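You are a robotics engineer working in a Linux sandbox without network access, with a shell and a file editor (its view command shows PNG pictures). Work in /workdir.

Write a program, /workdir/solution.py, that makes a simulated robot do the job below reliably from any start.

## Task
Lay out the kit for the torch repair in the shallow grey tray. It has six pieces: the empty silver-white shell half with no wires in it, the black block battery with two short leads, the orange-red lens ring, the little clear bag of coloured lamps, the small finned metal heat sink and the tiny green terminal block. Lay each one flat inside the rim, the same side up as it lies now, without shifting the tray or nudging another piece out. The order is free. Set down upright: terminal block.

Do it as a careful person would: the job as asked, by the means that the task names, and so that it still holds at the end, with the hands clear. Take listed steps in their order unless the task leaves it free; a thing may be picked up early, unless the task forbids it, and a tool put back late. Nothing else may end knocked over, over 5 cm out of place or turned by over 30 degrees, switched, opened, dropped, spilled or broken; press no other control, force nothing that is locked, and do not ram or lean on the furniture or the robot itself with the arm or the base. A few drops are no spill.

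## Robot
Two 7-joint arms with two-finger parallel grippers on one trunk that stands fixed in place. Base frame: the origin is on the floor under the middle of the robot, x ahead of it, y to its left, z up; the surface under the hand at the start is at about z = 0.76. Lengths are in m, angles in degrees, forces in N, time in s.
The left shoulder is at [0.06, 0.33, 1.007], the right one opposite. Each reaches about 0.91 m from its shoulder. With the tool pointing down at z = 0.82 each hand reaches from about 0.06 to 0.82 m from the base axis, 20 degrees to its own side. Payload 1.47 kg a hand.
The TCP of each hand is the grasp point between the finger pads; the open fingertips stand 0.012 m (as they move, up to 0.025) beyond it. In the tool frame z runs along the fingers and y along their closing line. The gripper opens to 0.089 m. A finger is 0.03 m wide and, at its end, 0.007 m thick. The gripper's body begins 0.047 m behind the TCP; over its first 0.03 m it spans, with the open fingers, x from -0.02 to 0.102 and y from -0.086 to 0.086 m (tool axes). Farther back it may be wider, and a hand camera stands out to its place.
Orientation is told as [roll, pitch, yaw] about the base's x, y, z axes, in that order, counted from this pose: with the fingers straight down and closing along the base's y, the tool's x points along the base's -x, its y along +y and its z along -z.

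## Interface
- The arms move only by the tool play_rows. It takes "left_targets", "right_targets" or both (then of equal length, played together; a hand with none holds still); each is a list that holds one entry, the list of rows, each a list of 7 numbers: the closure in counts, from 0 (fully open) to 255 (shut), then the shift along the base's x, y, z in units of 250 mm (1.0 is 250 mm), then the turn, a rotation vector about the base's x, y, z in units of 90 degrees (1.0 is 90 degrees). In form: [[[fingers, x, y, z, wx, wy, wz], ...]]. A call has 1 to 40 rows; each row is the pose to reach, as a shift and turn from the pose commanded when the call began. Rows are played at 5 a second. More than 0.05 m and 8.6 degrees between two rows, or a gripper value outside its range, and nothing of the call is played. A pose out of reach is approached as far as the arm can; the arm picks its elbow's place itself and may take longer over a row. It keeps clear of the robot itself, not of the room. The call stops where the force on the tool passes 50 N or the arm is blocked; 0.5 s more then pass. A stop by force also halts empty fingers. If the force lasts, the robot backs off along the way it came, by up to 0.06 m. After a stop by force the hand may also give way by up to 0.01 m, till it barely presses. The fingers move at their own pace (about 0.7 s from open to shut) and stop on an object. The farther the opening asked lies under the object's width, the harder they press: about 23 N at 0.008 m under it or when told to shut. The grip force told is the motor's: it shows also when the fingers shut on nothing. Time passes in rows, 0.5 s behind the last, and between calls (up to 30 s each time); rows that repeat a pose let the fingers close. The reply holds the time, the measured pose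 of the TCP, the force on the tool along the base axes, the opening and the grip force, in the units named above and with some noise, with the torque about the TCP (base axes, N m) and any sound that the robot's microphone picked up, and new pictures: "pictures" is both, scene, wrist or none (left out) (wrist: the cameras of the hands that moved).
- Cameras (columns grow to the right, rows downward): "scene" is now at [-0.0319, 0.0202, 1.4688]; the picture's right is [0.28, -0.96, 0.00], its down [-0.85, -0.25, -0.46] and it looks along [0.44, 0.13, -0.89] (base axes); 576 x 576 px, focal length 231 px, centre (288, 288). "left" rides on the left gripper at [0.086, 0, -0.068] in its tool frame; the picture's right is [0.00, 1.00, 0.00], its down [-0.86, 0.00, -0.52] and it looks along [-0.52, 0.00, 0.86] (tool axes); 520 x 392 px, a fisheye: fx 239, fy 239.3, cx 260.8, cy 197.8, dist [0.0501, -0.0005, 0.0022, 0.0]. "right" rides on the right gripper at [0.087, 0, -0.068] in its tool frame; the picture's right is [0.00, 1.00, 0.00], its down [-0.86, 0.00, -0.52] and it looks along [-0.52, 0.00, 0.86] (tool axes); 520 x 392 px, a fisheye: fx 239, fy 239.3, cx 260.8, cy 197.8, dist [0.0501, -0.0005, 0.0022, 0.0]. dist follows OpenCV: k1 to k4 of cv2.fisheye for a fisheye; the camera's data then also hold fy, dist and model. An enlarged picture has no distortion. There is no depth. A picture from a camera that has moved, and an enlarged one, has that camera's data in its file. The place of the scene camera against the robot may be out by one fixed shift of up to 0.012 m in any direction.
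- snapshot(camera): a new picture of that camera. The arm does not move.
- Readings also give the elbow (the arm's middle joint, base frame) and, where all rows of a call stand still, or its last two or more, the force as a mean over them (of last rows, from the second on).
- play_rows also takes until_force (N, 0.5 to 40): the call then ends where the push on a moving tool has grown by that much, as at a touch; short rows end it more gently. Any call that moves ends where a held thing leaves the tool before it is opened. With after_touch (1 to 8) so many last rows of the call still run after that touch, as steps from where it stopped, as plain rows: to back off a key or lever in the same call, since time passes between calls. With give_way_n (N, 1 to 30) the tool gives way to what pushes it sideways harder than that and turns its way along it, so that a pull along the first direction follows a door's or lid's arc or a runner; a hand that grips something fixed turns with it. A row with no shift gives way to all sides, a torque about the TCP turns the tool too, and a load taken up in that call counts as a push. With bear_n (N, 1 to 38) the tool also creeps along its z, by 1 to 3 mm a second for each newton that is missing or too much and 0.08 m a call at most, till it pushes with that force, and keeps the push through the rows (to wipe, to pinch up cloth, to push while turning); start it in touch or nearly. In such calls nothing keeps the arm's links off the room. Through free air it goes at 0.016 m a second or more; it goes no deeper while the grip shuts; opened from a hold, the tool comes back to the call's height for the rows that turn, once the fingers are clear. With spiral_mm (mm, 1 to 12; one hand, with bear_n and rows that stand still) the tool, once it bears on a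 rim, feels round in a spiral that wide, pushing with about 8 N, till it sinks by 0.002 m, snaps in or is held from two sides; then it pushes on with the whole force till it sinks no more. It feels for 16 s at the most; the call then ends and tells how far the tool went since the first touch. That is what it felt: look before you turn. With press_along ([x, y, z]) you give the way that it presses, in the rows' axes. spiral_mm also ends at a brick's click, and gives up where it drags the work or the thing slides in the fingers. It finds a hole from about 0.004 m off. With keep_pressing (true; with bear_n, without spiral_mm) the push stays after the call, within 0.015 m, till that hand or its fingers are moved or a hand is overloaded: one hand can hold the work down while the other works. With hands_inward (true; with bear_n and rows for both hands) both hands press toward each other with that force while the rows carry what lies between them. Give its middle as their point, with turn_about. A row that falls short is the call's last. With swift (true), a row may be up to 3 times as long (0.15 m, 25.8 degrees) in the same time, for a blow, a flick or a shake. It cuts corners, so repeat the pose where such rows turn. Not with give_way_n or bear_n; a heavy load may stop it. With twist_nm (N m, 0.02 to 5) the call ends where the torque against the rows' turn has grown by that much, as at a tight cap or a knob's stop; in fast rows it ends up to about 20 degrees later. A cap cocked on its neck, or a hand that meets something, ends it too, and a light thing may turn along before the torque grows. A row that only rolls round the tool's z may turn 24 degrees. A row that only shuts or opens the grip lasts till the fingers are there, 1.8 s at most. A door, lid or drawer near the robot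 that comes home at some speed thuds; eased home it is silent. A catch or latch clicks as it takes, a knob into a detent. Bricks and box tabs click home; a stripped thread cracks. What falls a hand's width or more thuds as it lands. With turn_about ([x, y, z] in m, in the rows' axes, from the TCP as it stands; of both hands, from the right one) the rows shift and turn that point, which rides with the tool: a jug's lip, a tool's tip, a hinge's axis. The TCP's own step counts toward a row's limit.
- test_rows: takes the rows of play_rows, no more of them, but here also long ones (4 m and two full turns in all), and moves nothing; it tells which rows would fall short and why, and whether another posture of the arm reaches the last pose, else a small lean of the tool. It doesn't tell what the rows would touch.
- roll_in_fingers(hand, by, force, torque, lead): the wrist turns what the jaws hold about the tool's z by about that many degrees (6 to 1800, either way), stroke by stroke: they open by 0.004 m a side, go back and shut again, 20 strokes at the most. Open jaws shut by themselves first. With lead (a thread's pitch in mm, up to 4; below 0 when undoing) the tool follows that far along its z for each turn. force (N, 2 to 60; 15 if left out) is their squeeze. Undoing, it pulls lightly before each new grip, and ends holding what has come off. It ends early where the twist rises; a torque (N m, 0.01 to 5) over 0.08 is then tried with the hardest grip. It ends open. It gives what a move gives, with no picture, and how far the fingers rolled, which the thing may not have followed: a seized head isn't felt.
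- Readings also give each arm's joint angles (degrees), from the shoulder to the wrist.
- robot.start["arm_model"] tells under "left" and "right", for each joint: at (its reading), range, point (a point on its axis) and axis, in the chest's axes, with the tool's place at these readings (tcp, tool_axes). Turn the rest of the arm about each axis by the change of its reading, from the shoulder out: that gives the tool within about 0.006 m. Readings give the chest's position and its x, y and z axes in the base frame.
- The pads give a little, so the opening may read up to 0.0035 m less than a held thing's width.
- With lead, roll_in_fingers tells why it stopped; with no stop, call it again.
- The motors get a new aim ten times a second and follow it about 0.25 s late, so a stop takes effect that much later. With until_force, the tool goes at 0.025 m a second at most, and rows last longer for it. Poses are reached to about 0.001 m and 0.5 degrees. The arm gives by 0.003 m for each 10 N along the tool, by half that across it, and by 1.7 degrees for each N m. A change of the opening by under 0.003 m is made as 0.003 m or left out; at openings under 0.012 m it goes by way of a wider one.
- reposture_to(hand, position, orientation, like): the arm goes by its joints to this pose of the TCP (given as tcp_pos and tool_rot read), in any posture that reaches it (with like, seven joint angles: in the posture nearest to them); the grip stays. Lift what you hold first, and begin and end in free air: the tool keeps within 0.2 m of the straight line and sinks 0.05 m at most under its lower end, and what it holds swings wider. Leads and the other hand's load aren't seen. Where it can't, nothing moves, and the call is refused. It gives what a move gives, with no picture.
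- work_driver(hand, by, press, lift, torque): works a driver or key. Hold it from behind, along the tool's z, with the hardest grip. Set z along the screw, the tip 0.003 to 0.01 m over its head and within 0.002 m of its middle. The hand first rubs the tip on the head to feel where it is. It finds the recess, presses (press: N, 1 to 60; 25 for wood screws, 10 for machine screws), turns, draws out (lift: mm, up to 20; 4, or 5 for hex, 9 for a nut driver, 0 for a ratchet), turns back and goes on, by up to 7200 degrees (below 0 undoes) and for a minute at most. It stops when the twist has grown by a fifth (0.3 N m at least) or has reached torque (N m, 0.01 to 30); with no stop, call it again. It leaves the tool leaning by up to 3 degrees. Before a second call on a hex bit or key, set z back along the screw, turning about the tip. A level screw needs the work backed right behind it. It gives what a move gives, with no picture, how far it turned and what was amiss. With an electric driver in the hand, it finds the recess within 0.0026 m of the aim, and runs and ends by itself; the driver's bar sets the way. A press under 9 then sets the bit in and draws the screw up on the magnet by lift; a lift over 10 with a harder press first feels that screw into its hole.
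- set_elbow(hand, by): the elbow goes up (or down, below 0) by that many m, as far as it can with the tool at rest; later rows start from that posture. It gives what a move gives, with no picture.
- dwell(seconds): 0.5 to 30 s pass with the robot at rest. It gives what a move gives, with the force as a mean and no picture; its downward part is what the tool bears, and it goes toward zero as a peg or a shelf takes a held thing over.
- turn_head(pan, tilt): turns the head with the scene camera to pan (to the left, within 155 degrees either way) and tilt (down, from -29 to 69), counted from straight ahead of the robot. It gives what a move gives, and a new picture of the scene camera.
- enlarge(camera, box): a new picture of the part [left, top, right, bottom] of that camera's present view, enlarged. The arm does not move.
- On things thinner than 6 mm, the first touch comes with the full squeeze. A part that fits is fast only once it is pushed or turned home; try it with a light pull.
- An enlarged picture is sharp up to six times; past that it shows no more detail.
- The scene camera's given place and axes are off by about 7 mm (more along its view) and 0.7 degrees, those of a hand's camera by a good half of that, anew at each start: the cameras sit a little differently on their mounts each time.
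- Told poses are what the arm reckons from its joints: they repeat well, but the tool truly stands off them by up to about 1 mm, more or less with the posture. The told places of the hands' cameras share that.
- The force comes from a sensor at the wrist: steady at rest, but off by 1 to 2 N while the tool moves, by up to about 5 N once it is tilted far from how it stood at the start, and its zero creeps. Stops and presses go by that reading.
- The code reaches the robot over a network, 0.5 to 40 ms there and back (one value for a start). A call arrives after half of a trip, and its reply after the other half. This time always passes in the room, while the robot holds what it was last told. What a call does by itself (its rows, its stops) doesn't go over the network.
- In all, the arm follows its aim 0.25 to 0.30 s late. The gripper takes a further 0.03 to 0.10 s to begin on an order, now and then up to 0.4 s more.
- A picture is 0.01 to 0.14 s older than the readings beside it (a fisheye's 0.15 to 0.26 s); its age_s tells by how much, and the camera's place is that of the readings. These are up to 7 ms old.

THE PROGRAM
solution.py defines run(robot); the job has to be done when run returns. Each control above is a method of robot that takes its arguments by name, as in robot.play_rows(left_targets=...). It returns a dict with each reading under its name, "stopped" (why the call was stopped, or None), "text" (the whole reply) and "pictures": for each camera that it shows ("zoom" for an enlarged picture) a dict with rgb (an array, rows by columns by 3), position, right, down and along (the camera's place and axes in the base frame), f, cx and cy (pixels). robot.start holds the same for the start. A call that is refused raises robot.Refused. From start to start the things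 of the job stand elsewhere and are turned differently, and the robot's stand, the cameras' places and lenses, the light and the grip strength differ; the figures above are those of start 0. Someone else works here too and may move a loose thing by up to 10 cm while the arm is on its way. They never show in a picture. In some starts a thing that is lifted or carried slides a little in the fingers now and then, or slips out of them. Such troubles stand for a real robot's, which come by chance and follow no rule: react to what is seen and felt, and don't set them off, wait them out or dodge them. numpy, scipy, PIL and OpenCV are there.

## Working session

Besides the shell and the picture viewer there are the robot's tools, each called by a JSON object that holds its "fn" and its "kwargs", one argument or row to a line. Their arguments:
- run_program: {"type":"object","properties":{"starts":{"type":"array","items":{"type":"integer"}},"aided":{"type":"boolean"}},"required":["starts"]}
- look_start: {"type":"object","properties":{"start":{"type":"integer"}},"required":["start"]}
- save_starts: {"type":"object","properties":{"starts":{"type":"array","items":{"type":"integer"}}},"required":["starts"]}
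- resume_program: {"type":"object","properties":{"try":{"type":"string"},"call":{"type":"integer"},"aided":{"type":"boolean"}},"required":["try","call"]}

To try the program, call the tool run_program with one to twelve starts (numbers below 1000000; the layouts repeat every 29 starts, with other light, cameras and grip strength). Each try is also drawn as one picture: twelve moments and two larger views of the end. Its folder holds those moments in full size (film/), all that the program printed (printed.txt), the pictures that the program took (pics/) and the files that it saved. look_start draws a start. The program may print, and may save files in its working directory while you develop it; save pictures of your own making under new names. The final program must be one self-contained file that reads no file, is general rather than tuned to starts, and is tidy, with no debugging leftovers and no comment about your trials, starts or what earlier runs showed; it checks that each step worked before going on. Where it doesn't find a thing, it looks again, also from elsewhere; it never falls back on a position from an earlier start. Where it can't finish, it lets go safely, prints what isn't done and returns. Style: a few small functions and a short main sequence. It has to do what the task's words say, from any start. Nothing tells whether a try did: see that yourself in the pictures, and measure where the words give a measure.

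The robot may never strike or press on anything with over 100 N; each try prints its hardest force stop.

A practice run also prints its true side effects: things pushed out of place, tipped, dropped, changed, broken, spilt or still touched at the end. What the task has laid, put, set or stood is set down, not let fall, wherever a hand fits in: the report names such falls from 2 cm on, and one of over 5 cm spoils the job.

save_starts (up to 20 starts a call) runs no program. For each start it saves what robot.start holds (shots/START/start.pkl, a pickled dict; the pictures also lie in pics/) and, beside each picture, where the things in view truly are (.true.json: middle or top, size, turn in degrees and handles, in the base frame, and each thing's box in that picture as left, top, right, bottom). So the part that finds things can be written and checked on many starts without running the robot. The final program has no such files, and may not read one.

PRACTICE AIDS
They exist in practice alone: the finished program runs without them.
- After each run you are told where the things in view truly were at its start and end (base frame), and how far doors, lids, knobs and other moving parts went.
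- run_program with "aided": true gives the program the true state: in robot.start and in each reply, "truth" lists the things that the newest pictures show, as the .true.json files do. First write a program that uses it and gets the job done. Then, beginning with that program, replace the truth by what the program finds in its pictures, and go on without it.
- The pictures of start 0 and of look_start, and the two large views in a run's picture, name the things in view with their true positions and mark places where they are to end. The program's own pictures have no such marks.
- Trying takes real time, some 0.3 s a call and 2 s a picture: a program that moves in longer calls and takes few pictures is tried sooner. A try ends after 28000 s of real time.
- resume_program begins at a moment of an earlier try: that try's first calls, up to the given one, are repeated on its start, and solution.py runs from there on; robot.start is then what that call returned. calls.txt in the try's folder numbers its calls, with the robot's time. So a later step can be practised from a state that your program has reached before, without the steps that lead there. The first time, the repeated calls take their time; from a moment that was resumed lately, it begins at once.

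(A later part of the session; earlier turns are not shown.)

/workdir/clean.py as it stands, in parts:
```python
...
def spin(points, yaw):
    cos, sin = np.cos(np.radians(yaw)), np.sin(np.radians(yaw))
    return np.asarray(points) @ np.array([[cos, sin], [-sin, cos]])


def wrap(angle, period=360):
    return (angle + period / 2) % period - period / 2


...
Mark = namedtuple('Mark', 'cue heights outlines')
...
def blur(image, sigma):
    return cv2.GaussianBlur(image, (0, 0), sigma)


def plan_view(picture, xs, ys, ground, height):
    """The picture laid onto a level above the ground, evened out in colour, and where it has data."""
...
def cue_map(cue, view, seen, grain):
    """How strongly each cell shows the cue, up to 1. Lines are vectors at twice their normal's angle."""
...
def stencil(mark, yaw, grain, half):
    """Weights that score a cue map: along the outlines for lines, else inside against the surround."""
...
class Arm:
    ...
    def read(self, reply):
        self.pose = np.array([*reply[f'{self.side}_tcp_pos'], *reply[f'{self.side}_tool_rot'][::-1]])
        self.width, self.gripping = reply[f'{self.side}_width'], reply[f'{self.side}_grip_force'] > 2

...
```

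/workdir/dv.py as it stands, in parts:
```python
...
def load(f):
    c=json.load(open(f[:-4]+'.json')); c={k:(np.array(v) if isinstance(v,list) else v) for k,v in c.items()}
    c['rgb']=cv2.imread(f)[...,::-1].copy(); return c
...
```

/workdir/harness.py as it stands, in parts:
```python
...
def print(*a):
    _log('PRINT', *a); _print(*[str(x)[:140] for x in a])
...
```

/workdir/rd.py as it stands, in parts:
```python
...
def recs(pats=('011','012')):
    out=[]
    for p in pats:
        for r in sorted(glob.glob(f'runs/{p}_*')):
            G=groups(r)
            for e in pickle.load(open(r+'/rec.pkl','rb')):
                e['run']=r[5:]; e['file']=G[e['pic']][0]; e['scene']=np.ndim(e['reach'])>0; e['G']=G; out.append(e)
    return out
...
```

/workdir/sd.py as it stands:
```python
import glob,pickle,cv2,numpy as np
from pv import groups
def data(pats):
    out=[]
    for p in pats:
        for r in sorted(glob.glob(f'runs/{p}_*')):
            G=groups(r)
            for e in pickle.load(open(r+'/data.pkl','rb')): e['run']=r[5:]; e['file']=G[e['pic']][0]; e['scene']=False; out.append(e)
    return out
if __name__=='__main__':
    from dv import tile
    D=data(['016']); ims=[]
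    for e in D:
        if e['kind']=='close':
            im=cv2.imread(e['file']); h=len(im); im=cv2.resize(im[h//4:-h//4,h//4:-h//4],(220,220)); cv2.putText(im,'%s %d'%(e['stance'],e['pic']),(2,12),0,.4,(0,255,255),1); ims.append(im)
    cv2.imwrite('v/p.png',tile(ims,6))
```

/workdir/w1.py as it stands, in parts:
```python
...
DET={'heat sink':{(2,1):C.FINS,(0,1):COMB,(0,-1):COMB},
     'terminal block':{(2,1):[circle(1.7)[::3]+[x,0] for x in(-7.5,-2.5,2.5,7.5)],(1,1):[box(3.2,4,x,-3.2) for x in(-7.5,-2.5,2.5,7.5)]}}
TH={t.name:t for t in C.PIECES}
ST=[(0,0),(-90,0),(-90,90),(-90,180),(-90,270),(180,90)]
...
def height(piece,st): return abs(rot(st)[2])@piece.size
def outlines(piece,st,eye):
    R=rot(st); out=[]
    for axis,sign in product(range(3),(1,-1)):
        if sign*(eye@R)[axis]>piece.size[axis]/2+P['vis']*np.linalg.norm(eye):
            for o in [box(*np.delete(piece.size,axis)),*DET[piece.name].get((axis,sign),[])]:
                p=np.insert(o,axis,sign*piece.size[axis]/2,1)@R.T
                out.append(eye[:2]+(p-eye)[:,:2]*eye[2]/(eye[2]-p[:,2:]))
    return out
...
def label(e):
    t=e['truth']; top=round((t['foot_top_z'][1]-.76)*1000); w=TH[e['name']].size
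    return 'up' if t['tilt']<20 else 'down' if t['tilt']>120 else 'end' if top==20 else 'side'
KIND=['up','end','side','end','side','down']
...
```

```bash
cd /workdir && cat > w6.py <<'EOF'
from w1 import *; from rd import recs
import w1
def scores2(picture,piece,st,centre,reach,yaws,ground=.76,grain=.5):
    half=int(26/grain); h=height(piece,st)/2
    n=int(reach*1000/grain)+half; xs,ys=(m+np.arange(-n,n+1)*grain/1000 for m in centre[:2])
    view,seen=C.plan_view(picture,xs,ys,ground,h)
    if piece.name[0]=='t': view=view[...,:1]
    M=np.float32(C.cue_map('edge',view,seen,grain)); E=(M**2).sum(-1)
    eye=1000*(picture['position']-[*centre[:2],ground])-[0,0,h]; out=[]
    for yaw in yaws:
        S=C.stencil(C.Mark('edge',[h],outlines(piece,st,np.array([*spin(eye[:2],-yaw),eye[2]]))),yaw,grain,half)
        on=np.linalg.norm(S,axis=-1)>0; L=on.sum()*grain
        r=cv2.matchTemplate(M,S,cv2.TM_CCORR); i,j=np.unravel_index(r.argmax(),r.shape)
        w=E[i:i+2*half+1,j:j+2*half+1]; d=cv2.distanceTransform(np.uint8(~on),cv2.DIST_L2,3)*grain
        out.append((r[i,j],L,xs[j+half],ys[i+half],yaw,np.sqrt(w)[(d>1.5)&(d<5)].mean(),w[d<5].sum()*grain**2))
    return np.array(out)
def job(a):
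    e,name,c,reach=a; Pc=pic(e)
    return np.array([scores2(Pc,TH[name],st,c,reach,np.arange(0,360,9)) for st in ST])
POS=[(e,e['name'],np.array(e['truth']['centre'][:2]),.007) for e in data(['016','017']) if e['kind']=='hover']
NEG=[]
for e in recs(['015']):
    if not e['scene'] and e['reach']==.02 and e['name'] in('battery','lens ring','shell half','bag of lamps') and e['run'][-1] in '9458':
        NEG+=[(e,n,e['true'][:2]+spin([d,0],e['true'][2]),.015) for n,d in(('heat sink',.02),('heat sink',-.02),('terminal block',0))]
    if not e['scene'] and e['reach']==.02 and e['name']=='tray' and e['run'][-1] in '94':
        NEG+=[(e,'heat sink',e['true'][:2]+spin(d,e['true'][2]),.015) for d in((.1,.075),(0,.075),(-.1,0))]
if __name__=='__main__':
    pickle.dump(Pool().map(job,POS+NEG,1),open('w6.pkl','wb'))
EOF
time python3 w6.py; cat > w7.py <<'EOF'
from w6 import *
R=pickle.load(open('w6.pkl','rb')); RP,RN=R[:len(POS)],R[len(POS):]
F={'pw0':lambda r:r[...,0],'pw.5':lambda r:r[...,0]*(r[...,1]/200)**.5,'ncc':lambda r:r[...,0]*(r[...,1]/r[...,6])**.5,
 'sur':lambda r:(r[...,0]-r[...,5]),'sur.25':lambda r:(r[...,0]-r[...,5])*(r[...,1]/200)**.25,'sur.5':lambda r:(r[...,0]-r[...,5])*(r[...,1]/200)**.5,'hs.25':lambda r:(r[...,0]-.5*r[...,5])*(r[...,1]/200)**.25}
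G={}
for (e,*_),r in zip(POS,RP): G.setdefault((e['run'],e['name'],tuple(e['truth']['centre']),e['truth']['tilt'],e['truth']['yaw']),[]).append((e,r))
for fn,f in F.items():
    for name in DET:
        ok=[];ok1=[];mg=[];T=[];T1=[];dirm=[]
        for k,v in G.items():
            if k[1]!=name: continue
            lab=label(v[0][0]); s=[f(r) for _,r in v]; t=np.mean(s,0); b=t.max(1)
            good=max(b[i] for i in range(6) if KIND[i]==lab); other=max(b[i] for i in range(6) if KIND[i]!=lab)
            ok.append(good>other); mg.append(good/other); ok1+=[KIND[x.max(1).argmax()]==lab for x in s]; T.append(good); T1+=[x.max() for x in s]
            if lab in('end','side'):
                u=t[[i for i in range(6) if KIND[i]==lab]].max(0); j=u.argmax(); dirm.append(u[j]/np.roll(u,20-j+2)[:5].max() if 0 else u[j]/max(u[(j+20+d)%40] for d in(-1,0,1)))
                if k[0]=='016_start18' and fn=='ncc': print('   dir',name,lab,wrap(j*9-v[0][0]['yaw']))
        neg=[f(r).max() for (e,n,*_),r in zip(NEG,RN) if n==name]
        print(fn,name,sum(ok),'/',len(ok),'single',sum(ok1),'margin',np.percentile(mg,[0,20,50]).round(2),'dir',np.percentile(dirm,[0,50]).round(2),'true3',np.percentile(T,[0,20,50]).round(2),'true1 %.2f'%min(T1),'neg',np.percentile(neg,[50,90,100]).round(2))
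EOF
python3 w7.py
```

```text
pw0 heat sink 19 / 19 single 53 margin [1.12 1.17 1.33] dir [1.05 1.27] true3 [0.36 0.5  0.55] true1 0.00 neg [0.44 0.52 0.59]
pw0 terminal block 12 / 19 single 36 margin [0.87 0.91 1.26] dir [1.01 1.02] true3 [0.53 0.58 0.63] true1 0.57 neg [0.43 0.48 0.5 ]
pw.5 heat sink 19 / 19 single 52 margin [1.14 1.25 1.46] dir [1.1  1.33] true3 [0.53 0.64 0.73] true1 0.00 neg [0.53 0.61 0.7 ]
pw.5 terminal block 19 / 19 single 53 margin [1.   1.04 1.17] dir [1.   1.04] true3 [0.46 0.49 0.5 ] true1 0.43 neg [0.33 0.38 0.42]
   dir heat sink end -3.0
   dir heat sink side 6.0
   dir heat sink side -3.0
ncc heat sink 17 / 19 single 44 margin [nan nan nan] dir [1.06 1.33] true3 [nan nan nan] true1 nan neg [0.43 0.55 0.59]
   dir terminal block end -180.0
   dir terminal block side 3.0
   dir terminal block side 3.0
ncc terminal block 19 / 19 single 53 margin [1.   1.04 1.17] dir [1.01 1.04] true3 [0.37 0.4  0.42] true1 0.35 neg [0.35 0.42 0.44]
sur heat sink 19 / 19 single 51 margin [-6.55 -2.13 -0.75] dir [-37.47  -0.37] true3 [0.04 0.08 0.12] true1 -0.05 neg [0.08 0.2  0.31]
sur terminal block 12 / 19 single 36 margin [0.44 0.71 3.95] dir [1.02 1.08] true3 [0.06 0.14 0.19] true1 0.09 neg [0.07 0.18 0.18]
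sur.25 heat sink 19 / 19 single 53 margin [-4.62 -2.15 -0.82] dir [-18.11  -0.4 ] true3 [0.04 0.09 0.14] true1 -0.06 neg [0.08 0.21 0.33]
sur.25 terminal block 12 / 19 single 36 margin [0.44 0.76 4.03] dir [1.04 1.08] true3 [0.05 0.13 0.17] true1 0.07 neg [0.06 0.16 0.16]
sur.5 heat sink 19 / 19 single 54 margin [-5.29 -2.16 -0.91] dir [-11.82  -0.43] true3 [0.04 0.11 0.17] true1 -0.07 neg [0.08 0.2  0.34]
sur.5 terminal block 12 / 19 single 36 margin [-232.01    0.72    3.91] dir [1.04 1.08] true3 [0.05 0.12 0.15] true1 0.06 neg [0.06 0.14 0.15]
hs.25 heat sink 19 / 19 single 54 margin [1.34 1.55 2.01] dir [1.15 1.82] true3 [0.25 0.31 0.4 ] true1 0.00 neg [0.25 0.36 0.45]
hs.25 terminal block 12 / 19 single 36 margin [0.85 0.92 1.56] dir [1.02 1.03] true3 [0.28 0.34 0.37] true1 0.27 neg [0.22 0.26 0.27]
real	1m15.054s
user	2m26.957s
sys	0m0.761s
/workdir/w7.py:3: RuntimeWarning: divide by zero encountered in divide
  F={'pw0':lambda r:r[...,0],'pw.5':lambda r:r[...,0]*(r[...,1]/200)**.5,'ncc':lambda r:r[...,0]*(r[...,1]/r[...,6])**.5,
/workdir/w7.py:3: RuntimeWarning: invalid value encountered in multiply
  F={'pw0':lambda r:r[...,0],'pw.5':lambda r:r[...,0]*(r[...,1]/200)**.5,'ncc':lambda r:r[...,0]*(r[...,1]/r[...,6])**.5,
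/workdir/w7.py:14: RuntimeWarning: invalid value encountered in scalar divide
  ok.append(good>other); mg.append(good/other); ok1+=[KIND[x.max(1).argmax()]==lab for x in s]; T.append(good); T1+=[x.max() for x in s]
```

```bash
cd /workdir && cat > w8.py <<'EOF'
from w6 import *
KS=[.05,.1,.2]
def edge(view,seen,grain,k,s1=.4,s2=.5):
    shade=np.log(view.mean(-1)+.15); dy,dx=np.gradient(C.blur(shade,s1/grain),grain); w=seen/(dx*dx+dy*dy+k*k)
    return np.float32(C.blur(np.dstack([(dx*dx-dy*dy)*w,2*dx*dy*w]),s2/grain))
def scores3(picture,piece,st,centre,reach,yaws,ground=.76,grain=.5):
    half=int(26/grain); h=height(piece,st)/2
    n=int(reach*1000/grain)+half; xs,ys=(m+np.arange(-n,n+1)*grain/1000 for m in centre[:2])
    view,seen=C.plan_view(picture,xs,ys,ground,h)
    if piece.name[0]=='t':
        r,g,b=np.moveaxis(view/(view.max(-1,keepdims=True)+.1),-1,0)
        Ms=[np.float32(np.clip((g-np.maximum(r,b))/t,0,1)*2-1) for t in(.1,.15,.2)]
    else: Ms=[edge(view,seen,grain,k) for k in KS]
    eye=1000*(picture['position']-[*centre[:2],ground])-[0,0,h]; out=[]
    for yaw in yaws:
        O=outlines(piece,st,np.array([*spin(eye[:2],-yaw),eye[2]]))
        if piece.name[0]=='t':
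            S=np.float32(cv2.fillPoly(np.zeros((2*half+1,)*2,'u1'),[np.round((spin(o,yaw)/grain+half)*16).astype('i4') for o in O],1,shift=4)); L=S.sum()*grain**2; S/=S.sum()
        else:
            S=C.stencil(C.Mark('edge',[h],O),yaw,grain,half); L=(np.linalg.norm(S,axis=-1)>0).sum()*grain
        row=[]
        for M in Ms:
            r=cv2.matchTemplate(M,S,cv2.TM_CCORR); i,j=np.unravel_index(r.argmax(),r.shape); row.append((r[i,j],L,xs[j+half],ys[i+half],yaw))
        out.append(row)
    return np.array(out)
def job(a):
    e,name,c,reach=a; Pc=pic(e)
    return np.array([scores3(Pc,TH[name],st,c,reach,np.arange(0,360,9)) for st in ST])
if __name__=='__main__':
    pickle.dump(Pool().map(job,POS+NEG,1),open('w8.pkl','wb'))
EOF
time python3 w8.py; cat > w9.py <<'EOF'
from w6 import *
R=pickle.load(open('w8.pkl','rb')); RP,RN=R[:len(POS)],R[len(POS):]
G={}
for (e,*_),r in zip(POS,RP):
    if r[...,0].max()>0: G.setdefault((e['run'],e['name'],tuple(e['truth']['centre']),e['truth']['tilt'],e['truth']['yaw']),[]).append((e,r))
for name in DET:
  for q in range(3):
    for pw in ((.25,.5) if name[0]=='h' else (.5,1)):
        f=lambda r:r[...,q,0]*(r[...,q,1]/250)**pw
        ok=[];ok1=[];mg=[];T=[];T1=[];dirm=[];dd=[]
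        for k,v in G.items():
            if k[1]!=name: continue
            lab=label(v[0][0]); s=[f(r) for _,r in v]; t=np.mean(s,0); b=t.max(1)
            good=max(b[i] for i in range(6) if KIND[i]==lab); other=max(b[i] for i in range(6) if KIND[i]!=lab)
            ok.append(good>other); mg.append(good/other); ok1+=[KIND[x.max(1).argmax()]==lab for x in s]; T.append(good); T1+=[x.max() for x in s]
            if lab in('end','side'):
                u=t[[i for i in range(6) if KIND[i]==lab]].max(0); j=u.argmax(); dirm.append(u[j]/max(u[(j+20+d)%40] for d in(-1,0,1)))
                if k[0]=='016_start18': dd.append(int(wrap(j*9-v[0][0]['yaw'])))
        neg=[f(r).max() for (e,n,*_),r in zip(NEG,RN) if n==name]
        print(name[:4],q,pw,sum(ok),'/',len(ok),'single',sum(ok1),'/',len(ok1),'margin',np.percentile(mg,[0,20,50]).round(2),'dir',np.percentile(dirm,[0,50]).round(2),dd,'true3',np.percentile(T,[0,20,50]).round(2),'true1 %.2f'%min(T1),'neg',np.percentile(neg,[50,90,100]).round(2))
EOF
python3 w9.py
```

```text
heat 0 0.25 19 / 19 single 54 / 56 margin [1.25 1.3  1.47] dir [1.13 1.35] [-3, -3, -3] true3 [0.41 0.54 0.61] true1 0.00 neg [0.37 0.46 0.49]
heat 0 0.5 19 / 19 single 53 / 56 margin [1.21 1.34 1.59] dir [1.16 1.42] [-3, 6, -3] true3 [0.44 0.59 0.67] true1 0.00 neg [0.37 0.46 0.52]
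heat 1 0.25 19 / 19 single 55 / 56 margin [1.25 1.41 1.5 ] dir [1.23 1.35] [-3, -3, -3] true3 [0.36 0.45 0.53] true1 0.00 neg [0.3  0.39 0.4 ]
heat 1 0.5 19 / 19 single 54 / 56 margin [1.33 1.4  1.59] dir [1.25 1.4 ] [-3, 6, -3] true3 [0.35 0.5  0.59] true1 0.00 neg [0.3  0.38 0.42]
heat 2 0.25 19 / 19 single 53 / 56 margin [1.24 1.41 1.52] dir [1.27 1.34] [-3, -3, -3] true3 [0.24 0.32 0.42] true1 0.00 neg [0.19 0.27 0.33]
heat 2 0.5 19 / 19 single 55 / 56 margin [1.28 1.45 1.58] dir [1.32 1.39] [-3, -3, -3] true3 [0.23 0.37 0.47] true1 0.00 neg [0.18 0.27 0.3 ]
term 0 0.5 19 / 19 single 55 / 57 margin [1.06 1.08 1.14] dir [1.01 1.05] [0, 3, 3] true3 [0.98 1.   1.02] true1 0.90 neg [-0.96 -0.7  -0.67]
term 0 1 19 / 19 single 54 / 57 margin [1.08 1.09 1.1 ] dir [1.01 1.05] [0, 3, 3] true3 [1.18 1.21 1.25] true1 0.97 neg [-0.96 -0.77 -0.73]
term 1 0.5 19 / 19 single 55 / 57 margin [1.05 1.09 1.16] dir [1.01 1.06] [0, 3, 3] true3 [0.9  0.93 0.95] true1 0.79 neg [-0.97 -0.76 -0.72]
term 1 1 19 / 19 single 54 / 57 margin [1.08 1.1  1.12] dir [1.01 1.06] [0, 3, 3] true3 [1.1  1.11 1.16] true1 0.91 neg [-0.98 -0.81 -0.78]
term 2 0.5 19 / 19 single 55 / 57 margin [1.04 1.1  1.19] dir [1.01 1.07] [0, 3, 3] true3 [0.82 0.85 0.88] true1 0.70 neg [-0.98 -0.81 -0.77]
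term 2 1 19 / 19 single 53 / 57 margin [1.07 1.1  1.14] dir [1.02 1.06] [0, 3, 3] true3 [1.   1.02 1.06] true1 0.81 neg [-1.01 -0.87 -0.79]
real	1m54.962s
user	3m46.930s
sys	0m0.565s
```

```bash
cd /workdir && cp w8.pkl w8a.pkl && python3 - <<'EOF'
s=open('w8.py').read()
a=s.index("    if piece.name[0]=='t':\n        r,g,b"); b=s.index("    eye=1000")
s=s[:a]+"    m=view.min(-1,keepdims=True); Ms=[edge(m,seen,grain,.1),edge(m,seen,grain,.1,.3,.3),edge(m,seen,grain,.06,.3,.3)]\n"+s[b:]
s=s.replace("        if piece.name[0]=='t':\n            S=","        if 0:\n            S=")
open('w8b.py','w').write(s)
EOF
sed -i "s/((.25,.5) if name\[0\]=='h' else (.5,1))/(.5,.75)/" w9.py; python3 w8b.py; python3 w9.py
```

```text
heat 0 0.5 19 / 19 single 53 / 56 margin [1.33 1.4  1.6 ] dir [1.25 1.4 ] [-3, 6, -3] true3 [0.35 0.5  0.59] true1 0.00 neg [0.31 0.4  0.46]
heat 0 0.75 19 / 19 single 53 / 56 margin [1.23 1.44 1.57] dir [1.27 1.45] [-3, 6, -3] true3 [0.34 0.55 0.66] true1 0.00 neg [0.31 0.44 0.49]
heat 1 0.5 19 / 19 single 54 / 56 margin [1.33 1.47 1.63] dir [1.28 1.41] [-3, -3, -3] true3 [0.4  0.55 0.66] true1 0.00 neg [0.3  0.4  0.44]
heat 1 0.75 19 / 19 single 53 / 56 margin [1.27 1.46 1.59] dir [1.28 1.47] [-3, -3, -3] true3 [0.39 0.6  0.73] true1 0.00 neg [0.31 0.44 0.48]
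heat 2 0.5 19 / 19 single 53 / 56 margin [1.27 1.42 1.64] dir [1.2  1.44] [-3, -3, -3] true3 [0.47 0.61 0.72] true1 0.00 neg [0.35 0.45 0.5 ]
heat 2 0.75 19 / 19 single 53 / 56 margin [1.17 1.44 1.6 ] dir [1.2  1.49] [-3, 6, -3] true3 [0.45 0.66 0.8 ] true1 0.00 neg [0.39 0.5  0.56]
term 0 0.5 19 / 19 single 53 / 57 margin [1.07 1.14 1.2 ] dir [1.01 1.05] [-180, 3, 3] true3 [0.36 0.39 0.4 ] true1 0.35 neg [0.22 0.28 0.28]
term 0 0.75 19 / 19 single 54 / 57 margin [1.06 1.15 1.24] dir [1.02 1.04] [-180, 3, 3] true3 [0.31 0.32 0.34] true1 0.29 neg [0.18 0.24 0.26]
term 1 0.5 19 / 19 single 54 / 57 margin [1.11 1.18 1.23] dir [1.02 1.07] [0, 3, 3] true3 [0.4  0.42 0.44] true1 0.37 neg [0.23 0.29 0.3 ]
term 1 0.75 19 / 19 single 54 / 57 margin [1.07 1.2  1.3 ] dir [1.01 1.07] [0, 3, 3] true3 [0.33 0.35 0.37] true1 0.31 neg [0.19 0.25 0.26]
term 2 0.5 19 / 19 single 54 / 57 margin [1.09 1.16 1.19] dir [1.02 1.06] [0, 3, 3] true3 [0.44 0.47 0.48] true1 0.41 neg [0.28 0.32 0.32]
term 2 0.75 19 / 19 single 54 / 57 margin [1.06 1.17 1.28] dir [1.01 1.06] [0, 3, 3] true3 [0.37 0.39 0.4 ] true1 0.34 neg [0.23 0.28 0.28]
```

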